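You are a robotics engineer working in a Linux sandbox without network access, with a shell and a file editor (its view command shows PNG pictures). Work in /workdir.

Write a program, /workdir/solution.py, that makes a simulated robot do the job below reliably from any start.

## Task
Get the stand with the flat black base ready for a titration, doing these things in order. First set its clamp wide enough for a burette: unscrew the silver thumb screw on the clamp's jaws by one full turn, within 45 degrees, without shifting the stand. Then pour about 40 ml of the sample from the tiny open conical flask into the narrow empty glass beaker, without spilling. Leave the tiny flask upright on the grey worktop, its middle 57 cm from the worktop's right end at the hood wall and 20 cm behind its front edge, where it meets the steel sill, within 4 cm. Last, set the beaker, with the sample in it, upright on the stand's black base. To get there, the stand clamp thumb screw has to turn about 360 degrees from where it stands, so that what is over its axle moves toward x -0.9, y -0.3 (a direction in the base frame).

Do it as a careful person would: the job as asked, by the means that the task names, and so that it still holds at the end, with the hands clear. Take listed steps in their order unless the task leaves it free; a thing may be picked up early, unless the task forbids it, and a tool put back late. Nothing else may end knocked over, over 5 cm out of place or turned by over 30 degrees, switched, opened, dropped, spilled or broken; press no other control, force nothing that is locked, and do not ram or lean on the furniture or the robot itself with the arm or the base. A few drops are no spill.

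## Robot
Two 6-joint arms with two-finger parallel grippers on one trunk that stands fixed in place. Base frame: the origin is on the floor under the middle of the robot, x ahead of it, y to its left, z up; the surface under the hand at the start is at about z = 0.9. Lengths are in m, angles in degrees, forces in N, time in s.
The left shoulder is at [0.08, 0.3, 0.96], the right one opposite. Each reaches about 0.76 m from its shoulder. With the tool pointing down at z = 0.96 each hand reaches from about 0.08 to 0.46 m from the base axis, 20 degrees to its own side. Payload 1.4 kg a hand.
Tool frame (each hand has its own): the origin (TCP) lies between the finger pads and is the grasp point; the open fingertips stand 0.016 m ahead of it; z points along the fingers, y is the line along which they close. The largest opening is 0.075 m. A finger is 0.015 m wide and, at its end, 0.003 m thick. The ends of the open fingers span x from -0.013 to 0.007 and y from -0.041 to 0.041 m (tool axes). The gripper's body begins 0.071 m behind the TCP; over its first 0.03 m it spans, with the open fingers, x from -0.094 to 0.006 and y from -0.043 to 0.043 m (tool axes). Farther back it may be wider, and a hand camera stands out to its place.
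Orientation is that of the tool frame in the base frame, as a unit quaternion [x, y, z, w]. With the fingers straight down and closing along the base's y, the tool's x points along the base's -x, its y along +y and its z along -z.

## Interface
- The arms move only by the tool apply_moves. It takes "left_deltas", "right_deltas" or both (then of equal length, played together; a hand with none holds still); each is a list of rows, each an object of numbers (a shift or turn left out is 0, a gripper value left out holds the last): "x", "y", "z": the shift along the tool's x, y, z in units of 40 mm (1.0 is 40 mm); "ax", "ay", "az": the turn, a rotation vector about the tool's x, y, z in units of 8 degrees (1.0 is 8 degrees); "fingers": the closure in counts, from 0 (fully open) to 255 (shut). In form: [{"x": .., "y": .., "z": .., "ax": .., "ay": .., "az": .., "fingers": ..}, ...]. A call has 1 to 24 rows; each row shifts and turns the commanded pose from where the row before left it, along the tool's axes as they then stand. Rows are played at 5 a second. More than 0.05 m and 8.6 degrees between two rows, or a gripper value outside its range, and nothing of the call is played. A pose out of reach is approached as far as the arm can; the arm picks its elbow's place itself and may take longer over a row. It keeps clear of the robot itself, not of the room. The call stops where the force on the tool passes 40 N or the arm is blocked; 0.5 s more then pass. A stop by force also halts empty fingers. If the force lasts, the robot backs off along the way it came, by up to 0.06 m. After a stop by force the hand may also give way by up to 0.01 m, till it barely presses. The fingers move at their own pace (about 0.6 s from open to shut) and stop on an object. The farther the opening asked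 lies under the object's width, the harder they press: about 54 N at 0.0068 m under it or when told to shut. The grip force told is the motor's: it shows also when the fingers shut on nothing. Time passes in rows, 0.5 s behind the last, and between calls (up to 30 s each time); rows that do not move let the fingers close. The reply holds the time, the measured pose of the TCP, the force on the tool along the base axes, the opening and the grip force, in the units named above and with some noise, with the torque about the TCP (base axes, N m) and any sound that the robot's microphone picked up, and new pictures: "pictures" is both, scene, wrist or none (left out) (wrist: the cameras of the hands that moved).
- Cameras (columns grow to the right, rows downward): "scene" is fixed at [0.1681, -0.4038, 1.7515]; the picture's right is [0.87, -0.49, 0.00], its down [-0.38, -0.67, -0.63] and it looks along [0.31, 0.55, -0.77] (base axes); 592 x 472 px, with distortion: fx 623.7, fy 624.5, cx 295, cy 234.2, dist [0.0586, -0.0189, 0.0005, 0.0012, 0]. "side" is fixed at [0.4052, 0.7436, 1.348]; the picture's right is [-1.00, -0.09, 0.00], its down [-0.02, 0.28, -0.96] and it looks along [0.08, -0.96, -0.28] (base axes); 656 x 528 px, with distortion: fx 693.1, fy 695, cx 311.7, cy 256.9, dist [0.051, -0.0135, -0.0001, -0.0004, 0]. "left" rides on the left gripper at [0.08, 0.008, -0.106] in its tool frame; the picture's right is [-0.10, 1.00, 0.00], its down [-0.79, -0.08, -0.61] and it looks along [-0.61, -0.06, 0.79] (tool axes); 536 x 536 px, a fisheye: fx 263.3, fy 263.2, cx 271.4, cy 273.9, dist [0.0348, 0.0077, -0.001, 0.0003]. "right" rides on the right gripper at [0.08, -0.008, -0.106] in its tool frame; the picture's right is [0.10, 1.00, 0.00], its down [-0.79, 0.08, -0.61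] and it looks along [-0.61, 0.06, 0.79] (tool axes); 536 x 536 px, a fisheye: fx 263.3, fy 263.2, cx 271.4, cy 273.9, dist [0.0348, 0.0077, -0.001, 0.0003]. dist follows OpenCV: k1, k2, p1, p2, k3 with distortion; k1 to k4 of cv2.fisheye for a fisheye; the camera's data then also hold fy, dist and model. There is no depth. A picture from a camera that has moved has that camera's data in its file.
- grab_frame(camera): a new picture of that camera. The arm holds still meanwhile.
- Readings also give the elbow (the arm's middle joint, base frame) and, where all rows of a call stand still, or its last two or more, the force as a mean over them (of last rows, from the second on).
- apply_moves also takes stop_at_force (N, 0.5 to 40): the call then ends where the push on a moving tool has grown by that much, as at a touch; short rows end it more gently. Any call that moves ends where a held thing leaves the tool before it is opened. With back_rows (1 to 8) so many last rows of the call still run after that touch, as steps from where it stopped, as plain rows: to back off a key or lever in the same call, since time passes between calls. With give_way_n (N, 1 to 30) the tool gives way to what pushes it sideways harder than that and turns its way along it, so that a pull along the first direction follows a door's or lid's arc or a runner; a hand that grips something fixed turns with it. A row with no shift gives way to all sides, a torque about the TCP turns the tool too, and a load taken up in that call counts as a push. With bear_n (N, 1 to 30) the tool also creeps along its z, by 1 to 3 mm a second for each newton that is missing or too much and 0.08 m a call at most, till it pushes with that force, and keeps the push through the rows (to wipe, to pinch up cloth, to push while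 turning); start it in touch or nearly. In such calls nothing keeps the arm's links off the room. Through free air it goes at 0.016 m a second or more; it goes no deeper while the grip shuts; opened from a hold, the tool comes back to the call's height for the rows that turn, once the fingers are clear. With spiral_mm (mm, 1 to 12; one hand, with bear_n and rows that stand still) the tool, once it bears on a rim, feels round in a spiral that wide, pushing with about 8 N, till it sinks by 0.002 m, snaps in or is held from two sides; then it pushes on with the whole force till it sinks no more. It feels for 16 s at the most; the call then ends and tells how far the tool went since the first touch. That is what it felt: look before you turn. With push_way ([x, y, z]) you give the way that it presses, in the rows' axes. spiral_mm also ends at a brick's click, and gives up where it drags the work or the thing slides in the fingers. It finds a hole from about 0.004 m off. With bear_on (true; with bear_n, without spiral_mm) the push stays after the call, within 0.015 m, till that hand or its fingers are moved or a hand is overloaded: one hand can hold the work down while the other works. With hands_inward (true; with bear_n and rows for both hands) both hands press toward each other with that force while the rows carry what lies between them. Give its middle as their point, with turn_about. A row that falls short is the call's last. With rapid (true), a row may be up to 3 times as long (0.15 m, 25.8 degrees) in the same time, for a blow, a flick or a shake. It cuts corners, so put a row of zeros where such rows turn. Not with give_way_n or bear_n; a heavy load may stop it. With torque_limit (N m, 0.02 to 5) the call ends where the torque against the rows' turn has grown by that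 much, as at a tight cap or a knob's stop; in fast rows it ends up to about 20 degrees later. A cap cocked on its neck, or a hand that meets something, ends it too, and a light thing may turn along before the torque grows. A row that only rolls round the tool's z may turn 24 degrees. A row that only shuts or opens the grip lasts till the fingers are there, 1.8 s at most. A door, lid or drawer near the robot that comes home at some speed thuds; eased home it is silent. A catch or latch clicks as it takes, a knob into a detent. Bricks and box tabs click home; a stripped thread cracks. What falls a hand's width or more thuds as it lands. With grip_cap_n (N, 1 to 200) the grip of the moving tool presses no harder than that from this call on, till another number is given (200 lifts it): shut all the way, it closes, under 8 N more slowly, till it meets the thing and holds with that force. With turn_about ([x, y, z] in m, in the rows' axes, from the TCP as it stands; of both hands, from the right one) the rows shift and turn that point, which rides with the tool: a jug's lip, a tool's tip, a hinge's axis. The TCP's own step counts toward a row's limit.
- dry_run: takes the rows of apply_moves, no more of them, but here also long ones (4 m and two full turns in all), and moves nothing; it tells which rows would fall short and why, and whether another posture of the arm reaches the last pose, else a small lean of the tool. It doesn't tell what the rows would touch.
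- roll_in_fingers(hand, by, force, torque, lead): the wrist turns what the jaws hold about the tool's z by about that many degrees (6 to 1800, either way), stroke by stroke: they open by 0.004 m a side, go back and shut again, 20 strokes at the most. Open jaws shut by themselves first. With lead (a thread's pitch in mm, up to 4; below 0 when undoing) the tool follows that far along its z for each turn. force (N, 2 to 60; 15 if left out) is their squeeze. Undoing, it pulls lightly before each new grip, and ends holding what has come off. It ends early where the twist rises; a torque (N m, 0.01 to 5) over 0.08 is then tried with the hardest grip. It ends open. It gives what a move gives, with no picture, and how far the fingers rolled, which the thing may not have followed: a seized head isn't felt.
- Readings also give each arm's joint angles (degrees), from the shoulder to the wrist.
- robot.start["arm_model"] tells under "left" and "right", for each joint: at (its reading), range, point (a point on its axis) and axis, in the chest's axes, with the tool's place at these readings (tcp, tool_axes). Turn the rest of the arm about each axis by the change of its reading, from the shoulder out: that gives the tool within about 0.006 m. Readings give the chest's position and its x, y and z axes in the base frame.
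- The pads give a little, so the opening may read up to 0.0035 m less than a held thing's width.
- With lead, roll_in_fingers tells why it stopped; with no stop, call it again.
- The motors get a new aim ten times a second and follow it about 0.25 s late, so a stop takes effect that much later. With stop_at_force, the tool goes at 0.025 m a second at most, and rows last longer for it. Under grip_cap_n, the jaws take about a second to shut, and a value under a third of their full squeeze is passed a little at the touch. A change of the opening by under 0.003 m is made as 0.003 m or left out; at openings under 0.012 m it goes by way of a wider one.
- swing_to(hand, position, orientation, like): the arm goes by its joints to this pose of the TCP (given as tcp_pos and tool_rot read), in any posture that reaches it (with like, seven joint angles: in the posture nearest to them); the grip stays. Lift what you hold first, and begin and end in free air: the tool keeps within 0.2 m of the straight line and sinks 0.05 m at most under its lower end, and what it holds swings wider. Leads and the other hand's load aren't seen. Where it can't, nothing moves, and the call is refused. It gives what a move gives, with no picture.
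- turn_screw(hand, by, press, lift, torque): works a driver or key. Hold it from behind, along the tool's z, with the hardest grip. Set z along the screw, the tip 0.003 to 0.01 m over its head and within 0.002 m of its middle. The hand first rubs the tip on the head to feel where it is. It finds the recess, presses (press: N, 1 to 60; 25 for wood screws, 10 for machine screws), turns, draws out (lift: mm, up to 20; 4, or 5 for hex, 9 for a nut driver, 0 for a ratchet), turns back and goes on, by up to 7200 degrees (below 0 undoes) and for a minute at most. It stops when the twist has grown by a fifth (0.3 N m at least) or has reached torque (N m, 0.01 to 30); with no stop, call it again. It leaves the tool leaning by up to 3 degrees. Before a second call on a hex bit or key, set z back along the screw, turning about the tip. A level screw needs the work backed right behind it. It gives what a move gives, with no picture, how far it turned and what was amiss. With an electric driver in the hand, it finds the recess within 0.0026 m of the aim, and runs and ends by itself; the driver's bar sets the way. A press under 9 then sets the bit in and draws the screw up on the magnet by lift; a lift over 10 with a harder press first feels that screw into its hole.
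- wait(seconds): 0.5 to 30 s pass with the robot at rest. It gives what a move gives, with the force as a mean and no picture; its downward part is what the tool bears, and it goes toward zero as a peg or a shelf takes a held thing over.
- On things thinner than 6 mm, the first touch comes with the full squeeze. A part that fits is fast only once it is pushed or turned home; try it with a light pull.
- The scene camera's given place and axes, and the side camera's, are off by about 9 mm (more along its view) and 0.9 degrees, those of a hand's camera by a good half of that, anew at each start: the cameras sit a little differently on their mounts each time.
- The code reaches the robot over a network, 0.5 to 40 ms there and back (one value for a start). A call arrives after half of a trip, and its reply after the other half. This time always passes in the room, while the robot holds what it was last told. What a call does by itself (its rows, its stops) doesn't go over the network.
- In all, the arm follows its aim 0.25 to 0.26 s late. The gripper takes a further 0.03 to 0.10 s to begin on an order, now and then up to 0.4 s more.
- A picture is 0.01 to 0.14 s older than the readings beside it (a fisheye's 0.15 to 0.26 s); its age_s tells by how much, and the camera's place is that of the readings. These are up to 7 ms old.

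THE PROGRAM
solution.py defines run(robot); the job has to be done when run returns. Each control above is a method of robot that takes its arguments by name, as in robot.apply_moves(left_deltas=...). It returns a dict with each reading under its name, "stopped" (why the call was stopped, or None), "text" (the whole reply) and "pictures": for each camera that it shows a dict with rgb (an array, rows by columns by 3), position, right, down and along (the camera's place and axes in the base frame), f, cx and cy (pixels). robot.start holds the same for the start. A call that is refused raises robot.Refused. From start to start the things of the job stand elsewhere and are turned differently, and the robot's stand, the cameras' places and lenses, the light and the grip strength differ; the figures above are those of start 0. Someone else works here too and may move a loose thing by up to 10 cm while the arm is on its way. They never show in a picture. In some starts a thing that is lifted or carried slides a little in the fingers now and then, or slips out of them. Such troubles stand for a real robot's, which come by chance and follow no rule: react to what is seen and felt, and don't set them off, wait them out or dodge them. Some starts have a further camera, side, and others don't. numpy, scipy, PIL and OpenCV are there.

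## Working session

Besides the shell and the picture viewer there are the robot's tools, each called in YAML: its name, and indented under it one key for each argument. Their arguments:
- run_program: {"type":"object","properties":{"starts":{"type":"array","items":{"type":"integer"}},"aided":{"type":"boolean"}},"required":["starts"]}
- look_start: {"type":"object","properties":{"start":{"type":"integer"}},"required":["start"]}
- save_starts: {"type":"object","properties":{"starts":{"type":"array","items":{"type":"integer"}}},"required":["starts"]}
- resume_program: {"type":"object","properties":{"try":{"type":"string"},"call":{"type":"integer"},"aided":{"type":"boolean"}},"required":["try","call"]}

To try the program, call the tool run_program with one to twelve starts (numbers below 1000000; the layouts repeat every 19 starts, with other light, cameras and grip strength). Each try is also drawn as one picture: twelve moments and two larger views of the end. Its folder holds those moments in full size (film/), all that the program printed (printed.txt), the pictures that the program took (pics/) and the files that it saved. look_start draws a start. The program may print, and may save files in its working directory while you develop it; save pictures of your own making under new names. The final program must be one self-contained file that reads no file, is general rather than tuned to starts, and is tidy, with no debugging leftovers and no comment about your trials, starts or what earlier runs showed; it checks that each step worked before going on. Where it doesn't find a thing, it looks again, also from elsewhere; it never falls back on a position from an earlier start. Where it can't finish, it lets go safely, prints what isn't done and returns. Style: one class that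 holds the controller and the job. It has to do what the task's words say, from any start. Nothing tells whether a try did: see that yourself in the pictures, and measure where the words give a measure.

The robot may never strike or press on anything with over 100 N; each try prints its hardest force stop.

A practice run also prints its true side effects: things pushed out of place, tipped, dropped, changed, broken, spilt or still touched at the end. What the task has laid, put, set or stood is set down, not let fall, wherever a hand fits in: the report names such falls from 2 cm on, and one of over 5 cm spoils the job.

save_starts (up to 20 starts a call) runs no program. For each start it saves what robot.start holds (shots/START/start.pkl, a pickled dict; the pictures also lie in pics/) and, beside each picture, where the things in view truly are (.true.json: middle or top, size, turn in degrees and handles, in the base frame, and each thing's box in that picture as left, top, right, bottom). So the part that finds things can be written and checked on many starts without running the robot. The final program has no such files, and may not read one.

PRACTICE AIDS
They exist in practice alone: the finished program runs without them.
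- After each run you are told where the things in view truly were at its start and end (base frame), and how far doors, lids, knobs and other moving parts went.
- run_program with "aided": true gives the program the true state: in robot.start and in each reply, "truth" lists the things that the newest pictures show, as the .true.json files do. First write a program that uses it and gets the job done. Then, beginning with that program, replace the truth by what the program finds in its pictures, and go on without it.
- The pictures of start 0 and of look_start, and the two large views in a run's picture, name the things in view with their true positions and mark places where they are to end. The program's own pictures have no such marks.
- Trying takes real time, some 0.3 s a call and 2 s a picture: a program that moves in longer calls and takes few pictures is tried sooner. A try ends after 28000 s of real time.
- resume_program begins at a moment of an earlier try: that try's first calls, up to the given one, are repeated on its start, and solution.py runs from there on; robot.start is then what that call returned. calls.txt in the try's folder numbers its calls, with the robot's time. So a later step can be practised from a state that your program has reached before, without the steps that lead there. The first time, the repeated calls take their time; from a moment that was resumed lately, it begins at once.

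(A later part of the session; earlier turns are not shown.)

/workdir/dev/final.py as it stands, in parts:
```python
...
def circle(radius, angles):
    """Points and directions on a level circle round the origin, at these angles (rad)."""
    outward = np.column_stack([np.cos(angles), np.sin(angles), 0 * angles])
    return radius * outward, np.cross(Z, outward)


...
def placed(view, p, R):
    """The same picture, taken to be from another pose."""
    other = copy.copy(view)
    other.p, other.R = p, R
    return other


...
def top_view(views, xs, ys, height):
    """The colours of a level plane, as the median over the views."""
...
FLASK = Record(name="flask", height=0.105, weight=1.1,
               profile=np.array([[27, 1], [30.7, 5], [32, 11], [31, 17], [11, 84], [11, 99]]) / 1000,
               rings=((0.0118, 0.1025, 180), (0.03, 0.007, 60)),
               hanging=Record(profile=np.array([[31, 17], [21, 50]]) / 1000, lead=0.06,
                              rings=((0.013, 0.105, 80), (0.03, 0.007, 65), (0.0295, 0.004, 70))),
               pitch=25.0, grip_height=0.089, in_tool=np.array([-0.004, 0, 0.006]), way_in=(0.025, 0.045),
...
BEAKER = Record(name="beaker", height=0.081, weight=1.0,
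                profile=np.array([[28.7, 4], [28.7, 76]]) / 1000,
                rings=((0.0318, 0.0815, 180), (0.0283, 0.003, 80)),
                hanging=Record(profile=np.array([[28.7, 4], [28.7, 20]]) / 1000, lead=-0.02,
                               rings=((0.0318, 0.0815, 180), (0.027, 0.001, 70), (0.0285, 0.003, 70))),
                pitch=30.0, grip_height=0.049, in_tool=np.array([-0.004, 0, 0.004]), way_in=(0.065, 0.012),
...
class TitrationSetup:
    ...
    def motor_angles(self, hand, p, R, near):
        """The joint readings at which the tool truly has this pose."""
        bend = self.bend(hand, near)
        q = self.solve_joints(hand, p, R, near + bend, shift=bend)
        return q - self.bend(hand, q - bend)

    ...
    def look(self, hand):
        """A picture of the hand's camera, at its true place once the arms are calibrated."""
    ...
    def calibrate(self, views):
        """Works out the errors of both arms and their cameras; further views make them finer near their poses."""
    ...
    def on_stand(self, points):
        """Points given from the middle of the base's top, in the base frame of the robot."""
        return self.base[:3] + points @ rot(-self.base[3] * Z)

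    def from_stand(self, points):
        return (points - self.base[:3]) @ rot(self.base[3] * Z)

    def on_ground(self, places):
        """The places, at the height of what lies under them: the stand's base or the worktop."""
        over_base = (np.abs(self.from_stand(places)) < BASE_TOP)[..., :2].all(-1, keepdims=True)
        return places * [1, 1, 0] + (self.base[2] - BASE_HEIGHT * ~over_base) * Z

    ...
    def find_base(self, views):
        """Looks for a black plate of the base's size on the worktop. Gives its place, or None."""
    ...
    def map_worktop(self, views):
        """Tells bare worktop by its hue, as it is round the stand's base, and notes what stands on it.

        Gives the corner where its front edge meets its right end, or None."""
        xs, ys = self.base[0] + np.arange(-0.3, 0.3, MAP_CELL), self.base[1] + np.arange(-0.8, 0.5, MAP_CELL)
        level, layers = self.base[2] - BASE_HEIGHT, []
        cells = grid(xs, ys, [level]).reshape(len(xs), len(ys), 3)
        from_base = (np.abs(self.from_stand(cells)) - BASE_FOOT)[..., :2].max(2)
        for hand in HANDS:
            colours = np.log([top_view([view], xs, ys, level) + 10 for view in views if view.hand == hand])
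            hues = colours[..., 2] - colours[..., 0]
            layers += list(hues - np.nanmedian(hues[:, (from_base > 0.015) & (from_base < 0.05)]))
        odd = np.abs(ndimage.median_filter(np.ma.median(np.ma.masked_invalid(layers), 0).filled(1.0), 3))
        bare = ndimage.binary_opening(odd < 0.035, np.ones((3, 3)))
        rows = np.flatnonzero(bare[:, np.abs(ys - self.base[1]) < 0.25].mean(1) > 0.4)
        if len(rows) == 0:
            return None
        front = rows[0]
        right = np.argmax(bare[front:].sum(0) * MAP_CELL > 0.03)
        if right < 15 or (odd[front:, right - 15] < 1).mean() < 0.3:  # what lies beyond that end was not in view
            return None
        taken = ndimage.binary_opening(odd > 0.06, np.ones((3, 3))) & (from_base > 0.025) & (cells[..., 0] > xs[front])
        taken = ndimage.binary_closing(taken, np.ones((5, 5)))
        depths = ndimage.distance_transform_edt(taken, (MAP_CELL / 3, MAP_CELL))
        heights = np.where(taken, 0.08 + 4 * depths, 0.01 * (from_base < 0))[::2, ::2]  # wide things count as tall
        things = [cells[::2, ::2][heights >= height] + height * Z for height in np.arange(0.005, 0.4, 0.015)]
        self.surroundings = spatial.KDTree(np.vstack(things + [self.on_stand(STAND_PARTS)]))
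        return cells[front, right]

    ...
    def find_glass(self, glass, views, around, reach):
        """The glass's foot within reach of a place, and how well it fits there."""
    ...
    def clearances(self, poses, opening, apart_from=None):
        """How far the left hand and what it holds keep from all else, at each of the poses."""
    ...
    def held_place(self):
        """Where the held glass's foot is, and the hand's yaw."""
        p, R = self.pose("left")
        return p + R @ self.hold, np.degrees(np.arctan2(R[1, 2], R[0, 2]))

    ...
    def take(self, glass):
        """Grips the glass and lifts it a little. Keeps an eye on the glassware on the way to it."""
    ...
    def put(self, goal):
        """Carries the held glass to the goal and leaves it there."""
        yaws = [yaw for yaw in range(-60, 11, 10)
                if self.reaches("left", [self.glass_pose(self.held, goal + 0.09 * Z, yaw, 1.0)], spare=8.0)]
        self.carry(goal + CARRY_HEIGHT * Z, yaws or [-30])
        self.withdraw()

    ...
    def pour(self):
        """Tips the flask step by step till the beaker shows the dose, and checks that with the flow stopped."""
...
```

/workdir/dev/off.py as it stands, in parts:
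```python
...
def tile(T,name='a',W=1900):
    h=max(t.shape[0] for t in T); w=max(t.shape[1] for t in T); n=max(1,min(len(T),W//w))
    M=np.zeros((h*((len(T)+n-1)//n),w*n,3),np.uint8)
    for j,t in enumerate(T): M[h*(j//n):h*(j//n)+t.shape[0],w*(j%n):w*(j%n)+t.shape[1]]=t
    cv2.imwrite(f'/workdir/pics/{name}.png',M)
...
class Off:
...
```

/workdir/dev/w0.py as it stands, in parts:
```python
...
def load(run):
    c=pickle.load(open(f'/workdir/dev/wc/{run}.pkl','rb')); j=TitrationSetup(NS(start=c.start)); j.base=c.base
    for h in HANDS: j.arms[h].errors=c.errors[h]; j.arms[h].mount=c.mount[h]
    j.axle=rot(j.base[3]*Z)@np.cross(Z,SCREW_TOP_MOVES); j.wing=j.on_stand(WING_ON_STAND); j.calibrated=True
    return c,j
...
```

View /workdir/pics/a.png

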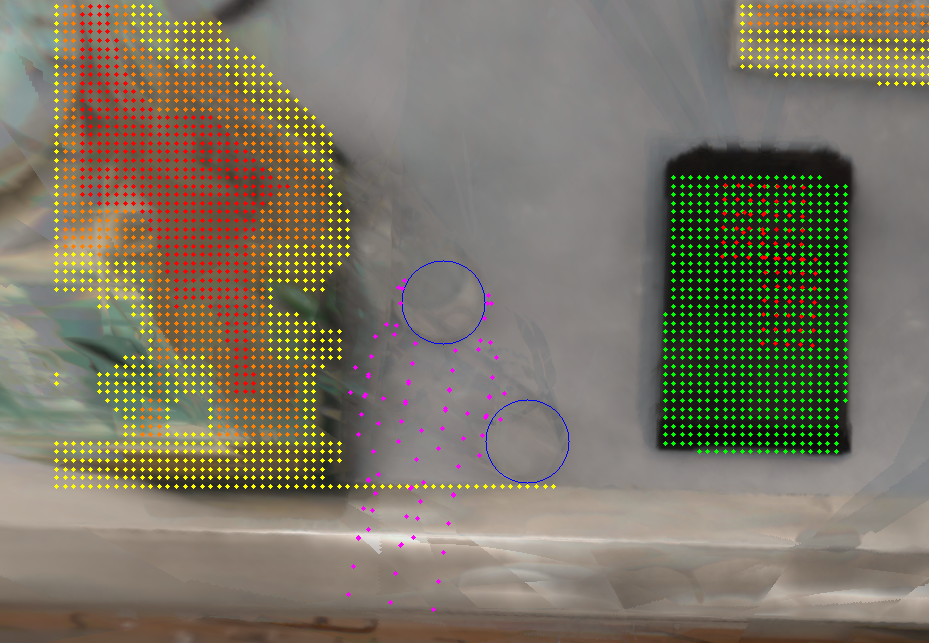

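```bash
cd /workdir/dev; export OMP_NUM_THREADS=1; cp final.py v23/final39.py; cat > t91.py <<'E'
# cache the calibrated state of unaided runs
from off import *
import t90
S=pickle.load(open('/workdir/shots/262/start.pkl','rb')); os.makedirs('gc',exist_ok=True)
runs=sorted(d for d in glob.glob('/workdir/runs/0*_start2*') if os.path.basename(d)[:3] in ('023','024','027','033','034','038','039'))[::-1]
for d in runs[int(sys.argv[1])::2]:
    n=os.path.basename(d)
    if os.path.exists(f'gc/{n}.pkl'): continue
    try:
        o=Off(n,S); j=o.j
        V=[o.look() for _ in range(16)]; j.calibrate(V); j.base=j.find_base(V)
        V0=[placed(v,v.p.copy(),v.R.copy()) for v in V]
        while 'right' in o.files[o.n]: o.n+=1
        G=[o.look() for _ in range(3)]; j.calibrate(G)
        mid=j.on_ground(j.base[:3]+0.17*Y); feet={g.name:j.find_glass(g,G,mid,0.21)[0] for g in (FLASK,BEAKER)}
        for v in V0: v.looks=v.rays=None
        pickle.dump(dict(V=V0,base=j.base,feet=feet,arms=j.arms,q=G[-1].q),open(f'gc/{n}.pkl','wb')); print(n,j.base,feet,flush=True)
    except Exception as e: print(n,'ERR',repr(e),flush=True)
E
df -h /workdir | tail -1; (python3 t91.py 0 > g0.txt 2>&1 & python3 t91.py 1 > g1.txt 2>&1 & wait); cat g0.txt g1.txt | grep -c flask; grep ERR g0.txt g1.txt
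```

```text
/dev/vda        252G   17G   65G  21% /
Still running in the background as job /tmp/bash_jobs.1000/889491d8424e (pid 12504).
```

```bash
cd /workdir/dev; cat > t92.py <<'E'
# kinematic replay of the glassware plans on cached states: the gap of each chosen way
import sys,glob,pickle,os,importlib,numpy as np,importlib.util
from types import SimpleNamespace as NS
def load(path):
    sp=importlib.util.spec_from_file_location('M',path); M=importlib.util.module_from_spec(sp); sp.loader.exec_module(M); return M
S=pickle.load(open('/workdir/shots/262/start.pkl','rb'))
def make(M,c):
    class Sim(M.TitrationSetup):
        def read_joints(s,h): return s.q
        def exact_joints(s,h): return s.q
        def follow(s,h,poses,**o):
            for p,R in poses[::3]+poses[-1:]: s.q=s.motor_angles(h,p,R,s.q)
            return True
        def set_opening(s,*a,**k): pass
        def grip(s,*a,**k): pass
        def check_grip(s): pass
        def check_glasses(s): pass
        def call(s,*a,**k): pass
        def read_beaker(s): return 40.0 if s.tilt>80 or s.poured>0 else 0.0
        def set_down(s): s.feet[s.held.name]=s.on_ground(s.held_place()[0])
        def roomiest(s,choices,way_of,cost_of,opening,apart_from=None):
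            ch=super().roomiest(choices,way_of,cost_of,opening,apart_from)
            s.log.append(f'{1000*s.clearances(way_of(ch),opening,apart_from).min():3.0f}'); s.choice.append(ch); return ch
    j=Sim(NS(start=S)); j.arms=c['arms']; j.q=c['q']; j.base=c['base']; j.feet=dict(c['feet']); j.log=[]; j.choice=[]; j.calibrated=True
    j.corner=j.map_worktop(c['V']); return j
def job(M,j):
    try:
        j.take(M.FLASK); j.pour(); j.put(j.corner+M.FLASK_FROM_CORNER); j.take(M.BEAKER); j.put(j.on_stand(M.BEAKER_ON_BASE))
    except M.Trouble as t: j.log.append(str(t))
if __name__=='__main__':
    M=load(sys.argv[1]); only=[int(a) for a in sys.argv[2:]]
    fs=sorted(glob.glob('gc/*.pkl'),key=lambda f:(int(f[-7:-4])%19,f[-7:-4]))
    for f in fs:
        if only and int(f[-7:-4])%19 not in only: continue
        j=make(M,pickle.load(open(f,'rb'))); job(M,j); print('%2d'%(int(f[-7:-4])%19),f[-7:-4],'yaw %3d'%(j.choice[0] if j.choice else 99),' '.join(j.log),flush=True)
E
cat g0.txt g1.txt | wc -l
```

```text
55
```

```bash
cd /workdir/dev; export OMP_NUM_THREADS=1; cat /tmp/bash_jobs.1000/889491d8424e/stdout; python3 - <<'E'
s=open('final.py').read()
old='''        taken = ndimage.binary_opening(odd > 0.06, np.ones((3, 3))) & (from_base > 0.025) & (cells[..., 0] > xs[front])
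        taken = ndimage.binary_closing(taken, np.ones((5, 5)))
'''
new='''        taken = (odd > 0.06) & (from_base > 0.025) & (cells[..., 0] > xs[front] + 0.007)  # the sill is no obstacle
        taken = ndimage.binary_closing(ndimage.binary_opening(taken, np.ones((3, 3))), np.ones((5, 5)))
'''
assert old in s; open('final.py','w').write(s.replace(old,new))
E
(timeout 550 python3 t92.py v23/final39.py > p0.txt 2>&1 & timeout 550 python3 t92.py final.py > p1.txt 2>&1 & wait); paste <(cut -c1-52 p0.txt | awk '{printf "%-54s\n",$0}') <(cut -c8-70 p1.txt)
```

```text
/dev/vda        252G   17G   65G  21% /
63
g0.txt:024_start207 ERR IndexError('list index out of range')
g1.txt:034_start245 ERR IndexError('list index out of range')
g1.txt:027_start225 ERR IndexError('list index out of range')
 0 209 yaw -15  25  40  24  23  39  20                	yaw -15  26  40  24  23  39  20
 0 228 yaw  -5  23  40  24  22  40  20                	yaw  -5  25  40  24  22  40  20
 0 247 yaw -10  24  40  24  22  40  20                	yaw -10  26  40  24  22  40  20
 0 266 yaw  -5  25  40  24  23  40  20                	yaw -15  22  40  24  23  40  20
 1 210 yaw -15  23  40  24  23  40  20                	yaw -15  24  40  24  23  40  20
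 1 248 yaw -10  21  40  24  23  40  20                	yaw -15  23  40  24  23  40  20
 1 267 yaw -15  24  38  24  23  40  20                	yaw -15  24  38  24  23  40  20
 2 211 yaw -20  22  13  13   4   6  18                	yaw -20  24  40  24  23  37  21
 2 249 yaw -20  22  14  14   4   6  17                	yaw -15  30  40  24  23  37  21
 2 268 yaw -20  19  13  13   5   5  17                	yaw -20  24  40  24  23  38  21
 3 212 yaw -15  19  40  24  23  36  20                	yaw -15  19  40  24  23  36  20
 3 250 yaw -15  24  40  24  23  35  20                	yaw -15  25  40  24  23  35  20
 3 269 yaw -15  23  40  24  23  35  20                	yaw -15  23  40  24  23  35  20
 4 213 yaw -10  26  33  24   8  28  20                	yaw -10  28  40  24  22  36  20
 4 251 yaw -10  26  40  24  21  37  20                	yaw -10  26  40  24  22  37  20
 4 270 yaw  -5  28  31  24  13  28  21                	yaw -10  24  38  24  22  34  21
 5 214 yaw -25  18  40  24  21  40  20                	yaw -25  18  40  24  22  40  20
 5 252 yaw -25  18  40  24  22  40  20                	yaw -25  18  40  24  22  40  20
 5 271 yaw -20  18  38  24  23  40  20                	yaw -25  18  40  24  23  40  20
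 6 215 yaw  -5  18  23  24  14  40  20                	yaw  -5  18  26  24  19  40  20
 6 253 yaw   0  19  23  24  16  40  20                	yaw  -5  19  23  24  11  40  20
 6 272 yaw  -5  16  28  24  18  40  20                	yaw  -5  16  28  24  18  40  20
 7 235 yaw -10  25  40  24  20  40  20                	yaw -10  25  40  24  26  40  20
 7 254 yaw  -5  23  40  24  29  40  20                	yaw  -5  23  40  24  27  40  20
 8 217 yaw   5  19  40  24  23  37  20                	yaw   5  19  40  24  23  37  20
 8 236 yaw   5  19  40  24  24  39  20                	yaw   5  19  40  24  23  39  20
 8 255 yaw   5  19  40  24  23  39  20                	yaw   5  19  40  24  23  39  20
 9 218 yaw -20  25  40  24  23  39  20                	yaw -20  26  40  24  23  39  20
 9 237 yaw -20  26  40  24  23  40  20                	yaw -20  27  40  24  23  40  20
 9 256 yaw -20  25  40  24  23  39  20                	yaw -20  26  40  24  23  39  20
10 200 yaw -15  26  40  24  24  35  20                	yaw -15  26  40  24  24  35  20
10 219 yaw -15  24  40  24  23  34  20                	yaw -15  24  40  24  23  34  20
10 238 yaw -15  26  30  24  22  33  20                	yaw -15  26  40  24  24  33  20
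10 257 yaw -15  25  40  24  24  35  20                	yaw -15  25  40  24  24  35  20
11 201 yaw -20  26  14  14   5   7  17                	yaw -20  27  40  24  23  36  21
11 220 yaw -15  27  14  14   6   8  17                	yaw -15  27  40  24  23  35  21
11 239 yaw -20  26  16  16   9   9  15                	yaw -20  26  40  24  23  37  21
11 258 yaw -20  24  14  14   5   7  17                	yaw -20  26  40  24  24  37  21
12 202 yaw -10  27  40  24  22  39  20                	yaw -15  24  40  24  22  39  20
12 221 yaw -10  28  40  24  23  38  20                	yaw -10  28  40  24  23  38  20
12 240 yaw -10  27  40  24  22  38  20                	yaw -10  28  40  24  22  38  20
12 259 yaw -10  28  40  24  22  40  20                	yaw -15  27  40  24  22  40  20
13 203 yaw -10  26  40  24  26  40  20                	yaw -15  24  40  24  26  40  20
13 222 yaw -15  26  40  24  21  40  20                	yaw -15  29  40  24  25  40  20
13 241 yaw -10  23  40  24  23  40  20                	yaw -15  25  40  24  26  40  20
13 260 yaw -10  26  40  24  28  40  20                	yaw -15  24  40  24  28  40  20
14 204 yaw  -5  28  25  24   7   5  19                	yaw  -5  29  35  24  25  40  19
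14 223 yaw  -5  24  16  24   8   4  13                	yaw  -5  25  35  24  24  40  19
14 242 yaw  -5  24  24  24   8   5  19                	yaw  -5  24  35  24  25  40  19
14 261 yaw  -5  25  25  24   4   5  19                	yaw  -5  29  36  24  24  40  19
15 205 yaw  99 the left hand has no room at the glas  	yaw -10  19  19  15  17  40  21
15 224 yaw   0   4  15  15   8   7  21                	yaw -10  18  20  17  17  40  21
15 243 yaw   0   4  16  16   6   8  21                	yaw -10  21  21  23  18  40  21
15 262 yaw -20   6  16  12   7   7  19                	yaw -10  20  20  19  17  40  21
16 206 yaw -10  28  40  24  30  32  20                	yaw -10  28  40  24  28  32  20
16 244 yaw  -5  30  40  24  29  35  20                	yaw  -5  30  40  24  27  35  20
16 263 yaw -10  25  40  24  22  33  20                	yaw -10  28  40  24  29  33  20
17 226 yaw -10  19  24  24   9  25  20                	yaw -10  19  40  24  22  40  20
17 264 yaw -10  18  24  24   7  21  20                	yaw -10  18  40  24  22  39  20
18 208 yaw -15  23  34  24  10  26  20                	yaw -15  23  39  24  20  35  20
18 227 yaw -10  25  35  24   6  31  20                	yaw -10  25  40  24  21  36  20
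18 246 yaw -15  23  37  24  10  25  20                	yaw -15  23  40  24  20  34  20
18 265 yaw -20  23  40  24  21  36  20                	yaw -20  23  40  24  21  36  20
```

```bash
cd /workdir/dev; export OMP_NUM_THREADS=1; cat > t93.py <<'E'
from t92 import *
import cv2,off
M=load('final.py'); by={}; T=[]
for f in sorted(glob.glob('gc/*.pkl')):
    c=pickle.load(open(f,'rb')); s=int(f[-7:-4]); j=make(M,c)
    by.setdefault(s%19,[]).append(np.r_[j.from_stand(c['feet']['flask'])[:2],j.from_stand(c['feet']['beaker'])[:2]])
    if s in (262,205,261,258,268,253,270,227):
        xs,ys=j.base[0]+np.arange(-0.18,0.2,0.0012),j.base[1]+np.arange(-0.1,0.46,0.0012)
        im=np.nan_to_num(M.top_view(c['V'],xs,ys,j.base[2]-M.BASE_HEIGHT))[...,::-1].astype(np.uint8).copy()
        px=lambda P:(int((P[1]-ys[0])/0.0012),int((P[0]-xs[0])/0.0012)); D=j.surroundings.data
        for P in D[np.argsort(D[:,2])]:
            h=P[2]-0.9; cv2.circle(im,px(P),1,(0,255,0) if h<0.03 else (0,255,255) if h<0.11 else (0,0,255),-1)
        for p in j.feet.values(): cv2.circle(im,px(p),25,(255,0,0),1)
        im=im[::-1,::-1].copy(); cv2.putText(im,str(s),(200,20),0,0.6,(255,255,255),2); T.append(im)
off.tile(T)
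print('largest spread of a glass within a layout (mm):',max(np.ptp(v,axis=0).max() for v in by.values())*1000)
E
python3 t93.py; cp final.py ../solution.py; awk 'length>120' ../solution.py | wc -l
```

```text
largest spread of a glass within a layout (mm): 3.4018105438870307
0
```

View /workdir/pics/a.png

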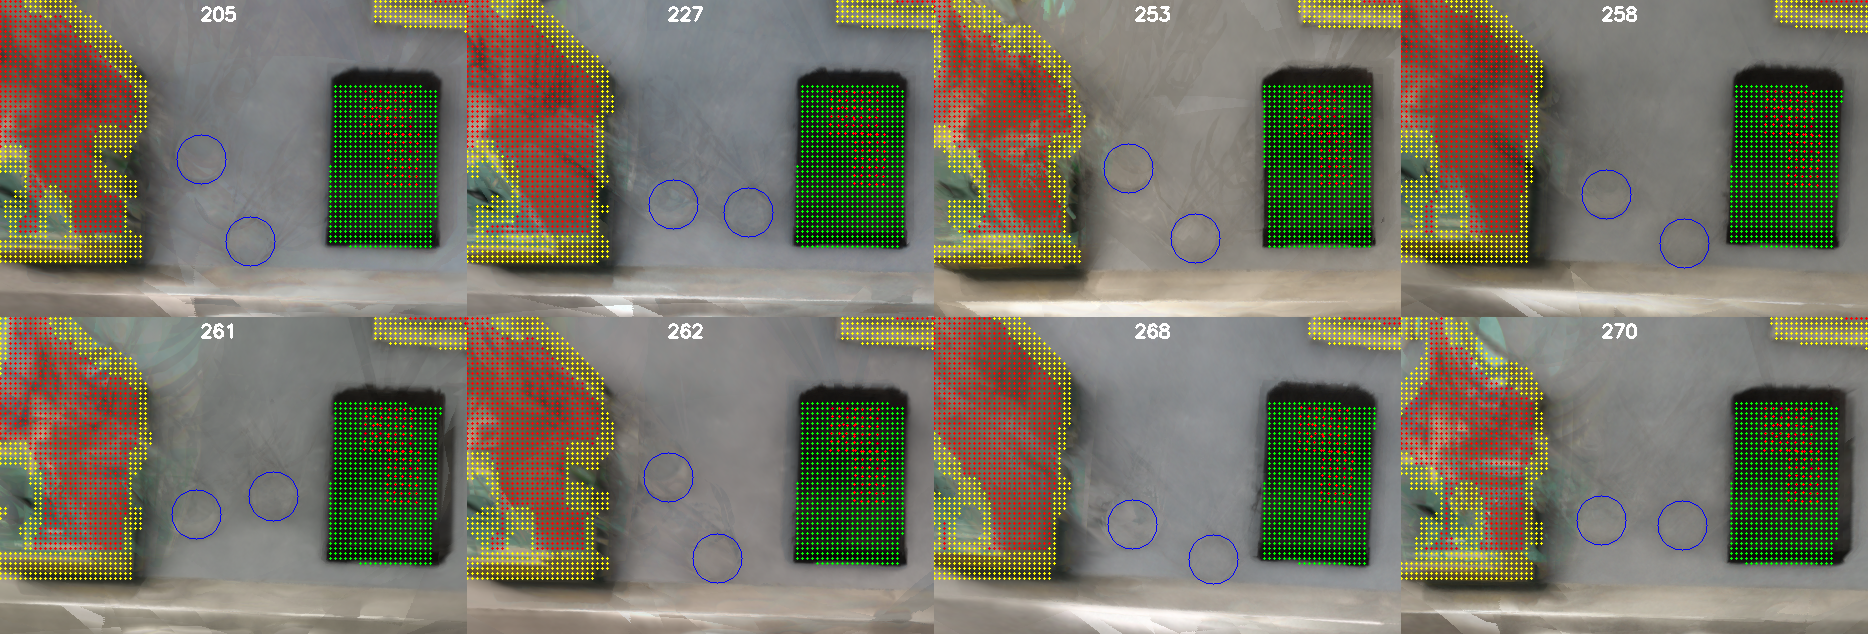

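run_program:
  starts: [277,280,281,283,284,287,289,291,292,293,298,300]

```text
start 277: the program ran to its end; ended at 701 s after 421 calls; force stops 0; side effects: none; picture: runs/041_start277/film.png
truly, at the start (base frame, m): stand clamp thumb screw middle [0.607, -0.092, 1.11], turned to 0.0 degrees (shut 0.0, open 720.0); tiny conical flask middle [0.534, 0.147, 0.953], turned 148.0 degrees; narrow beaker middle [0.48, 0.05, 0.941], turned -90.0 degrees; hood worktop middle [0.775, 0.905, 0.885], turned -90.0 degrees; retort stand base top [0.567, -0.087, 0.919], turned -90.0 degrees; spare hose middle [0.477, -0.26, 0.892]; heat knob middle [0.479, 0.335, 0.966], turned to 0.0 degrees (shut 0.0, open 270.0); stir knob middle [0.479, 0.24, 0.966], turned to 90.0 degrees (shut 0.0, open 270.0); pliers middle [0.521, -0.341, 0.907], turned 173.0 degrees; pliers handle middle [0.507, -0.368, 0.907], turned to -0.0 degrees (shut 0.0, open 24.0); pump plug middle [0.341, -0.505, 0.985], turned -117.0 degrees; hotplate power switch middle [0.549, 0.208, 0.929], turned to 11.0 degrees (shut -11.0, open 11.0); white wipe middle [0.542, -0.436, 0.901], its own corners [[0.486, -0.409, 0.901], [0.489, -0.409, 0.902], [0.598, -0.412, 0.902], [0.595, -0.412, 0.901]], 55% lying open; hotplate stirrer middle [0.563, 0.288, 1.15], turned -90.0 degrees; cold water valve middle [0.33, -0.501, 1.135], turned to 180.0 degrees (shut 0.0, open 180.0); filter flask middle [0.63, -0.321, 0.975], turned -90.0 degrees
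truly, at the end (base frame, m): stand clamp thumb screw middle [0.607, -0.092, 1.11], turned to 357.9 degrees (shut 0.0, open 720.0); tiny conical flask middle [0.642, 0.111, 0.953], turned 139.0 degrees; narrow beaker middle [0.55, -0.08, 0.961], turned -93.0 degrees; hood worktop middle [0.775, 0.905, 0.885], turned -90.0 degrees; retort stand base top [0.567, -0.087, 0.919], turned -90.0 degrees; cold water valve middle [0.33, -0.501, 1.135], turned to 180.0 degrees (shut 0.0, open 180.0); air valve middle [0.33, -0.501, 1.209], turned to -0.0 degrees (shut 0.0, open 180.0); pump plug middle [0.341, -0.505, 0.985], turned -117.0 degrees; nitrogen valve middle [0.33, -0.501, 1.279], turned to -0.0 degrees (shut 0.0, open 180.0); heat knob middle [0.479, 0.335, 0.966], turned to 0.0 degrees (shut 0.0, open 270.0); stir knob middle [0.479, 0.24, 0.966], turned to 90.0 degrees (shut 0.0, open 270.0); spare hose middle [0.477, -0.26, 0.892]; pliers middle [0.521, -0.341, 0.907], turned 173.0 degrees; pliers handle middle [0.507, -0.368, 0.907], turned to -0.0 degrees (shut 0.0, open 24.0); large flask middle [0.598, 0.29, 1.101], turned -104.0 degrees; thermometer middle [0.598, 0.286, 1.166], turned -135.0 degrees
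truly, parts that move: stand clamp thumb screw turns from 0 (shut) to 720 (open) degrees: 0 at the start, 0 to 357.9 on the way, 357.9 at the end; heat knob turns from 0 (shut) to 270 (open) degrees: 0 at the start, 0 to 0 on the way, 0 at the end; stir knob turns from 0 (shut) to 270 (open) degrees: 90 at the start, 90 to 90 on the way, 90 at the end; pliers handle turns from 0 (shut) to 24 (open) degrees: -0 at the start, -0 to -0 on the way, -0 at the end; hotplate power switch turns from -11 (shut) to 11 (open) degrees: 11 at the start, 11 to 11 on the way, 11 at the end; cold water valve turns from 0 (shut) to 180 (open) degrees: 180 at the start, 180 to 180 on the way, 180 at the end; air valve turns from 0 (shut) to 180 (open) degrees: -0 at the start, -0 to -0 on the way, -0 at the end; nitrogen valve turns from 0 (shut) to 180 (open) degrees: -0 at the start, -0 to -0 on the way, -0 at the end
Beginning the step anew, since the flask has slid in the fingers.
Done; the beaker shows about 41 ml.

start 280: the program ran to its end; ended at 627 s after 378 calls; force stops 0; side effects: none; picture: runs/041_start280/film.png
truly, at the start (base frame, m): stand clamp thumb screw middle [0.557, -0.192, 1.11], turned to 0.0 degrees (shut 0.0, open 720.0); tiny conical flask middle [0.48, 0.057, 0.953], turned 92.0 degrees; narrow beaker middle [0.507, -0.033, 0.941], turned -87.0 degrees; hood worktop middle [0.725, 0.805, 0.885], turned -90.0 degrees; retort stand base top [0.517, -0.187, 0.919], turned -90.0 degrees; heat knob middle [0.429, 0.235, 0.966], turned to 0.0 degrees (shut 0.0, open 270.0); pump plug middle [0.291, -0.605, 0.985], turned -117.0 degrees; cold water valve middle [0.28, -0.601, 1.135], turned to 180.0 degrees (shut 0.0, open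 180.0); stir knob middle [0.429, 0.14, 0.966], turned to 90.0 degrees (shut 0.0, open 270.0); air valve middle [0.28, -0.601, 1.209], turned to -0.0 degrees (shut 0.0, open 180.0); pliers handle middle [0.457, -0.468, 0.907], turned to -0.0 degrees (shut 0.0, open 24.0); spare hose middle [0.427, -0.36, 0.892]; hotplate stirrer middle [0.513, 0.188, 1.15], turned -90.0 degrees; pliers middle [0.471, -0.441, 0.907], turned 173.0 degrees; large flask middle [0.548, 0.19, 1.101], turned -104.0 degrees; nitrogen valve middle [0.28, -0.601, 1.279], turned to -0.0 degrees (shut 0.0, open 180.0)
truly, at the end (base frame, m): stand clamp thumb screw middle [0.557, -0.192, 1.11], turned to 355.0 degrees (shut 0.0, open 720.0); tiny conical flask middle [0.596, 0.007, 0.953], turned 79.0 degrees; narrow beaker middle [0.501, -0.182, 0.961], turned -97.0 degrees; hood worktop middle [0.725, 0.805, 0.885], turned -90.0 degrees; retort stand base top [0.517, -0.187, 0.919], turned -90.0 degrees; heat knob middle [0.429, 0.235, 0.966], turned to 0.0 degrees (shut 0.0, open 270.0); spare hose middle [0.427, -0.36, 0.892]; stand clamp jaw middle [0.527, -0.175, 1.109], turned to 0.1 degrees (shut 0.0, open 55.0); stir knob middle [0.429, 0.14, 0.966], turned to 90.0 degrees (shut 0.0, open 270.0); cold water valve middle [0.28, -0.601, 1.135], turned to 180.0 degrees (shut 0.0, open 180.0); air valve middle [0.28, -0.601, 1.209], turned to -0.0 degrees (shut 0.0, open 180.0); pliers middle [0.471, -0.441, 0.907], turned 173.0 degrees; pliers handle middle [0.457, -0.468, 0.907], turned to -0.0 degrees (shut 0.0, open 24.0); nitrogen valve middle [0.28, -0.601, 1.279], turned to -0.0 degrees (shut 0.0, open 180.0); pump plug middle [0.291, -0.605, 0.985], turned -117.0 degrees; large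 flask middle [0.548, 0.19, 1.101], turned -104.0 degrees
truly, parts that move: stand clamp thumb screw turns from 0 (shut) to 720 (open) degrees: 0 at the start, 0 to 355 on the way, 355 at the end; heat knob turns from 0 (shut) to 270 (open) degrees: 0 at the start, 0 to 0 on the way, 0 at the end; cold water valve turns from 0 (shut) to 180 (open) degrees: 180 at the start, 180 to 180 on the way, 180 at the end; stir knob turns from 0 (shut) to 270 (open) degrees: 90 at the start, 90 to 90 on the way, 90 at the end; air valve turns from 0 (shut) to 180 (open) degrees: -0 at the start, -0 to -0 on the way, -0 at the end; pliers handle turns from 0 (shut) to 24 (open) degrees: -0 at the start, -0 to -0 on the way, -0 at the end; nitrogen valve turns from 0 (shut) to 180 (open) degrees: -0 at the start, -0 to -0 on the way, -0 at the end; hotplate power switch turns from -11 (shut) to 11 (open) degrees: 11 at the start, 11 to 11 on the way, 11 at the end
Done; the beaker shows about 38 ml.

start 281: the program ran to its end; ended at 749 s after 472 calls; force stops 0; side effects: none; picture: runs/041_start281/film.png
truly, at the start (base frame, m): stand clamp thumb screw middle [0.557, -0.092, 1.11], turned to 0.0 degrees (shut 0.0, open 720.0); tiny conical flask middle [0.531, 0.153, 0.953], turned 106.0 degrees; narrow beaker middle [0.433, 0.092, 0.941], turned 78.0 degrees; hood worktop middle [0.725, 0.905, 0.885], turned -90.0 degrees; retort stand base top [0.517, -0.087, 0.919], turned -90.0 degrees; heat knob middle [0.429, 0.335, 0.966], turned to 0.0 degrees (shut 0.0, open 270.0); pliers middle [0.471, -0.341, 0.907], turned 173.0 degrees; spare hose middle [0.427, -0.26, 0.892]; stir knob middle [0.429, 0.24, 0.966], turned to 90.0 degrees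 (shut 0.0, open 270.0); pliers handle middle [0.457, -0.368, 0.907], turned to -0.0 degrees (shut 0.0, open 24.0); funnel adaptor middle [0.58, -0.329, 1.059], turned -90.0 degrees; filter flask middle [0.58, -0.321, 0.975], turned -90.0 degrees; funnel clamp middle [0.58, -0.366, 1.09], turned -90.0 degrees; white wipe middle [0.492, -0.436, 0.901], its own corners [[0.436, -0.409, 0.901], [0.439, -0.409, 0.902], [0.548, -0.412, 0.902], [0.545, -0.412, 0.901]], 55% lying open; filter funnel middle [0.58, -0.322, 1.167], turned -62.0 degrees; hotplate stirrer middle [0.513, 0.288, 1.15], turned -90.0 degrees
truly, at the end (base frame, m): stand clamp thumb screw middle [0.557, -0.092, 1.11], turned to 348.4 degrees (shut 0.0, open 720.0); tiny conical flask middle [0.605, 0.104, 0.953], turned 66.0 degrees; narrow beaker middle [0.505, -0.081, 0.961], turned 86.0 degrees; hood worktop middle [0.725, 0.905, 0.885], turned -90.0 degrees; retort stand base top [0.517, -0.087, 0.919], turned -90.0 degrees; cold water valve middle [0.28, -0.501, 1.135], turned to 180.0 degrees (shut 0.0, open 180.0); air valve middle [0.28, -0.501, 1.209], turned to -0.0 degrees (shut 0.0, open 180.0); heat knob middle [0.429, 0.336, 0.966], turned to 0.0 degrees (shut 0.0, open 270.0); stir knob middle [0.429, 0.241, 0.966], turned to 90.0 degrees (shut 0.0, open 270.0); pump plug middle [0.291, -0.505, 0.985], turned -117.0 degrees; nitrogen valve middle [0.28, -0.501, 1.279], turned to -0.0 degrees (shut 0.0, open 180.0); spare hose middle [0.427, -0.26, 0.892]; pliers middle [0.471, -0.341, 0.907], turned 173.0 degrees; pliers handle middle [0.457, -0.368, 0.907], turned to -0.0 degrees (shut 0.0, open 24.0); large flask middle [0.548, 0.29, 1.101], turned -104.0 degrees; thermometer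 middle [0.548, 0.286, 1.166], turned -135.0 degrees
truly, parts that move: stand clamp thumb screw turns from 0 (shut) to 720 (open) degrees: 0 at the start, 0 to 348.4 on the way, 348.4 at the end; heat knob turns from 0 (shut) to 270 (open) degrees: 0 at the start, 0 to 0 on the way, 0 at the end; stir knob turns from 0 (shut) to 270 (open) degrees: 90 at the start, 90 to 90 on the way, 90 at the end; pliers handle turns from 0 (shut) to 24 (open) degrees: -0 at the start, -0 to -0 on the way, -0 at the end; cold water valve turns from 0 (shut) to 180 (open) degrees: 180 at the start, 180 to 180 on the way, 180 at the end; air valve turns from 0 (shut) to 180 (open) degrees: -0 at the start, -0 to -0 on the way, -0 at the end; stand clamp jaw turns from 0 (shut) to 55 (open) degrees: 0.1 at the start, 0.1 to 0.1 on the way, 0.1 at the end; hotplate power switch turns from -11 (shut) to 11 (open) degrees: 11 at the start, 11 to 11 on the way, 11 at the end
Beginning the step anew, since the flask has slid in the fingers.
Done; the beaker shows about 40 ml.

start 283: the program ran to its end; ended at 687 s after 414 calls; force stops 0; side effects: none; picture: runs/041_start283/film.png
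truly, at the start (base frame, m): stand clamp thumb screw middle [0.557, -0.092, 1.11], turned to 0.0 degrees (shut 0.0, open 720.0); tiny conical flask middle [0.5, 0.162, 0.953], turned 173.0 degrees; narrow beaker middle [0.442, 0.062, 0.941], turned -109.0 degrees; hood worktop middle [0.725, 0.905, 0.885], turned -90.0 degrees; retort stand base top [0.517, -0.087, 0.919], turned -90.0 degrees; pliers middle [0.471, -0.341, 0.907], turned 173.0 degrees; spare hose middle [0.427, -0.26, 0.892]; pliers handle middle [0.457, -0.368, 0.907], turned to -0.0 degrees (shut 0.0, open 24.0); funnel adaptor middle [0.58, -0.329, 1.059], turned -90.0 degrees; filter flask middle [0.58, -0.321, 0.975], turned -90.0 degrees; funnel clamp middle [0.58, -0.366, 1.09], turned -90.0 degrees; white wipe middle [0.492, -0.436, 0.901], its own corners [[0.436, -0.409, 0.901], [0.439, -0.409, 0.902], [0.548, -0.412, 0.902], [0.545, -0.412, 0.901]], 55% lying open; filter funnel middle [0.58, -0.322, 1.167], turned -62.0 degrees; pump plug middle [0.291, -0.505, 0.985], turned -117.0 degrees; spout cap middle [0.615, -0.414, 1.032], turned -172.0 degrees; cold water valve middle [0.28, -0.501, 1.135], turned to 180.0 degrees (shut 0.0, open 180.0)
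truly, at the end (base frame, m): stand clamp thumb screw middle [0.557, -0.092, 1.11], turned to 360.1 degrees (shut 0.0, open 720.0); tiny conical flask middle [0.605, 0.108, 0.953], turned 167.0 degrees; narrow beaker middle [0.499, -0.085, 0.961], turned -109.0 degrees; hood worktop middle [0.725, 0.905, 0.885], turned -90.0 degrees; retort stand base top [0.517, -0.087, 0.919], turned -90.0 degrees; cold water valve middle [0.28, -0.501, 1.135], turned to 180.0 degrees (shut 0.0, open 180.0); air valve middle [0.28, -0.501, 1.209], turned to -0.0 degrees (shut 0.0, open 180.0); heat knob middle [0.429, 0.335, 0.966], turned to 0.0 degrees (shut 0.0, open 270.0); stir knob middle [0.429, 0.24, 0.966], turned to 90.0 degrees (shut 0.0, open 270.0); nitrogen valve middle [0.28, -0.501, 1.279], turned to -0.0 degrees (shut 0.0, open 180.0); pump plug middle [0.291, -0.505, 0.985], turned -117.0 degrees; spare hose middle [0.427, -0.26, 0.892]; pliers middle [0.471, -0.341, 0.907], turned 173.0 degrees; pliers handle middle [0.457, -0.368, 0.907], turned to -0.0 degrees (shut 0.0, open 24.0); large flask middle [0.548, 0.29, 1.101], turned -104.0 degrees; thermometer middle [0.548, 0.286, 1.166], turned -135.0 degrees
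truly, parts that move: stand clamp thumb screw turns from 0 (shut) to 720 (open) degrees: 0 at the start, 0 to 360.1 on the way, 360.1 at the end; pliers handle turns from 0 (shut) to 24 (open) degrees: -0 at the start, -0 to -0 on the way, -0 at the end; cold water valve turns from 0 (shut) to 180 (open) degrees: 180 at the start, 180 to 180 on the way, 180 at the end; air valve turns from 0 (shut) to 180 (open) degrees: -0 at the start, -0 to -0 on the way, -0 at the end; nitrogen valve turns from 0 (shut) to 180 (open) degrees: -0 at the start, -0 to -0 on the way, -0 at the end; stir knob turns from 0 (shut) to 270 (open) degrees: 90 at the start, 90 to 90 on the way, 90 at the end; heat knob turns from 0 (shut) to 270 (open) degrees: 0 at the start, 0 to 0 on the way, 0 at the end; stand clamp jaw turns from 0 (shut) to 55 (open) degrees: 0.1 at the start, 0.1 to 0.1 on the way, 0.1 at the end
Done; the beaker shows about 39 ml.

start 284: the program ran to its end; ended at 642 s after 380 calls; force stops 0; side effects: none; picture: runs/041_start284/film.png
truly, at the start (base frame, m): stand clamp thumb screw middle [0.557, -0.092, 1.11], turned to 0.0 degrees (shut 0.0, open 720.0); tiny conical flask middle [0.478, 0.146, 0.953], turned -14.0 degrees; narrow beaker middle [0.469, 0.056, 0.941], turned -99.0 degrees; hood worktop middle [0.725, 0.905, 0.885], turned -90.0 degrees; retort stand base top [0.517, -0.087, 0.919], turned -90.0 degrees; spare hose middle [0.427, -0.26, 0.892]; pliers middle [0.471, -0.341, 0.907], turned 173.0 degrees; pliers handle middle [0.457, -0.368, 0.907], turned to -0.0 degrees (shut 0.0, open 24.0); funnel adaptor middle [0.58, -0.329, 1.059], turned -90.0 degrees; filter flask middle [0.58, -0.321, 0.975],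 turned -90.0 degrees; funnel clamp middle [0.58, -0.366, 1.09], turned -90.0 degrees; white wipe middle [0.492, -0.436, 0.901], its own corners [[0.436, -0.409, 0.901], [0.439, -0.409, 0.902], [0.548, -0.412, 0.902], [0.545, -0.412, 0.901]], 55% lying open; filter funnel middle [0.58, -0.322, 1.167], turned -62.0 degrees; pump plug middle [0.291, -0.505, 0.985], turned -117.0 degrees; spout cap middle [0.615, -0.414, 1.032], turned -172.0 degrees; heat knob middle [0.429, 0.335, 0.966], turned to 0.0 degrees (shut 0.0, open 270.0)
truly, at the end (base frame, m): stand clamp thumb screw middle [0.557, -0.092, 1.11], turned to 355.7 degrees (shut 0.0, open 720.0); tiny conical flask middle [0.608, 0.11, 0.953], turned -14.0 degrees; narrow beaker middle [0.501, -0.078, 0.961], turned -98.0 degrees; hood worktop middle [0.725, 0.905, 0.885], turned -90.0 degrees; retort stand base top [0.517, -0.087, 0.919], turned -90.0 degrees; cold water valve middle [0.28, -0.501, 1.135], turned to 180.0 degrees (shut 0.0, open 180.0); air valve middle [0.28, -0.501, 1.209], turned to -0.0 degrees (shut 0.0, open 180.0); nitrogen valve middle [0.28, -0.501, 1.279], turned to -0.0 degrees (shut 0.0, open 180.0); heat knob middle [0.429, 0.335, 0.966], turned to 0.0 degrees (shut 0.0, open 270.0); pump plug middle [0.291, -0.505, 0.985], turned -117.0 degrees; stir knob middle [0.429, 0.24, 0.966], turned to 90.0 degrees (shut 0.0, open 270.0); spare hose middle [0.427, -0.26, 0.892]; pliers middle [0.471, -0.341, 0.907], turned 173.0 degrees; pliers handle middle [0.457, -0.368, 0.907], turned to -0.0 degrees (shut 0.0, open 24.0); large flask middle [0.548, 0.29, 1.101], turned -104.0 degrees; thermometer middle [0.548, 0.286, 1.166], turned -135.0 degrees
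truly, parts that move: stand clamp thumb screw turns from 0 (shut) to 720 (open) degrees: 0 at the start, 0 to 355.7 on the way, 355.7 at the end; pliers handle turns from 0 (shut) to 24 (open) degrees: -0 at the start, -0 to -0 on the way, -0 at the end; heat knob turns from 0 (shut) to 270 (open) degrees: 0 at the start, 0 to 0 on the way, 0 at the end; cold water valve turns from 0 (shut) to 180 (open) degrees: 180 at the start, 180 to 180 on the way, 180 at the end; stir knob turns from 0 (shut) to 270 (open) degrees: 90 at the start, 90 to 90 on the way, 90 at the end; air valve turns from 0 (shut) to 180 (open) degrees: -0 at the start, -0 to -0 on the way, -0 at the end; stand clamp jaw turns from 0 (shut) to 55 (open) degrees: 0.1 at the start, 0.1 to 0.1 on the way, 0.1 at the end; hotplate power switch turns from -11 (shut) to 11 (open) degrees: 11 at the start, 11 to 11 on the way, 11 at the end
Done; the beaker shows about 36 ml.

start 287: the program ran to its end; ended at 673 s after 401 calls; force stops 0; side effects: none; picture: runs/041_start287/film.png
truly, at the start (base frame, m): stand clamp thumb screw middle [0.607, -0.042, 1.11], turned to 0.0 degrees (shut 0.0, open 720.0); tiny conical flask middle [0.514, 0.205, 0.953], turned 108.0 degrees; narrow beaker middle [0.478, 0.106, 0.941], turned -178.0 degrees; hood worktop middle [0.775, 0.955, 0.885], turned -90.0 degrees; retort stand base top [0.567, -0.037, 0.919], turned -90.0 degrees; pump plug middle [0.341, -0.455, 0.985], turned -117.0 degrees; spare hose middle [0.477, -0.21, 0.892]; stir knob middle [0.479, 0.29, 0.966], turned to 90.0 degrees (shut 0.0, open 270.0); pliers handle middle [0.507, -0.318, 0.907], turned to -0.0 degrees (shut 0.0, open 24.0); pliers middle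 [0.521, -0.291, 0.907], turned 173.0 degrees; heat knob middle [0.479, 0.385, 0.966], turned to 0.0 degrees (shut 0.0, open 270.0); white wipe middle [0.542, -0.386, 0.901], its own corners [[0.486, -0.359, 0.901], [0.489, -0.359, 0.902], [0.598, -0.362, 0.902], [0.595, -0.362, 0.901]], 55% lying open; hotplate stirrer middle [0.563, 0.338, 1.15], turned -90.0 degrees; cold water valve middle [0.33, -0.451, 1.135], turned to 180.0 degrees (shut 0.0, open 180.0); vacuum hose middle [0.366, -0.531, 0.707]; filter flask middle [0.63, -0.271, 0.975], turned -90.0 degrees
truly, at the end (base frame, m): stand clamp thumb screw middle [0.606, -0.042, 1.11], turned to 353.8 degrees (shut 0.0, open 720.0); tiny conical flask middle [0.646, 0.17, 0.953], turned 107.0 degrees; narrow beaker middle [0.55, -0.025, 0.961], turned -178.0 degrees; hood worktop middle [0.775, 0.955, 0.885], turned -90.0 degrees; retort stand base top [0.567, -0.037, 0.919], turned -90.0 degrees; cold water valve middle [0.33, -0.451, 1.135], turned to 180.0 degrees (shut 0.0, open 180.0); air valve middle [0.33, -0.451, 1.209], turned to -0.0 degrees (shut 0.0, open 180.0); pump plug middle [0.341, -0.455, 0.985], turned -117.0 degrees; nitrogen valve middle [0.33, -0.451, 1.279], turned to -0.0 degrees (shut 0.0, open 180.0); stir knob middle [0.479, 0.29, 0.966], turned to 90.0 degrees (shut 0.0, open 270.0); heat knob middle [0.479, 0.385, 0.966], turned to 0.0 degrees (shut 0.0, open 270.0); spare hose middle [0.477, -0.21, 0.892]; pliers handle middle [0.507, -0.318, 0.907], turned to -0.0 degrees (shut 0.0, open 24.0); pliers middle [0.521, -0.291, 0.907], turned 173.0 degrees; second hood grey valve middle [0.346, -0.635, 1.108], turned to 0.0 degrees (shut 0.0, open 180.0); second hood black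 valve middle [0.346, -0.635, 1.186], turned to 0.0 degrees (shut 0.0, open 180.0)
truly, parts that move: stand clamp thumb screw turns from 0 (shut) to 720 (open) degrees: 0 at the start, 0 to 353.8 on the way, 353.8 at the end; stir knob turns from 0 (shut) to 270 (open) degrees: 90 at the start, 90 to 90 on the way, 90 at the end; pliers handle turns from 0 (shut) to 24 (open) degrees: -0 at the start, -0 to -0 on the way, -0 at the end; heat knob turns from 0 (shut) to 270 (open) degrees: 0 at the start, 0 to 0 on the way, 0 at the end; cold water valve turns from 0 (shut) to 180 (open) degrees: 180 at the start, 180 to 180 on the way, 180 at the end; air valve turns from 0 (shut) to 180 (open) degrees: -0 at the start, -0 to -0 on the way, -0 at the end; nitrogen valve turns from 0 (shut) to 180 (open) degrees: -0 at the start, -0 to -0 on the way, -0 at the end; stand clamp jaw turns from 0 (shut) to 55 (open) degrees: 0.1 at the start, 0.1 to 0.1 on the way, 0.1 at the end
Done; the beaker shows about 46 ml.

start 289: the program ran to its end; ended at 676 s after 411 calls; force stops 0; side effects: none; picture: runs/041_start289/film.png
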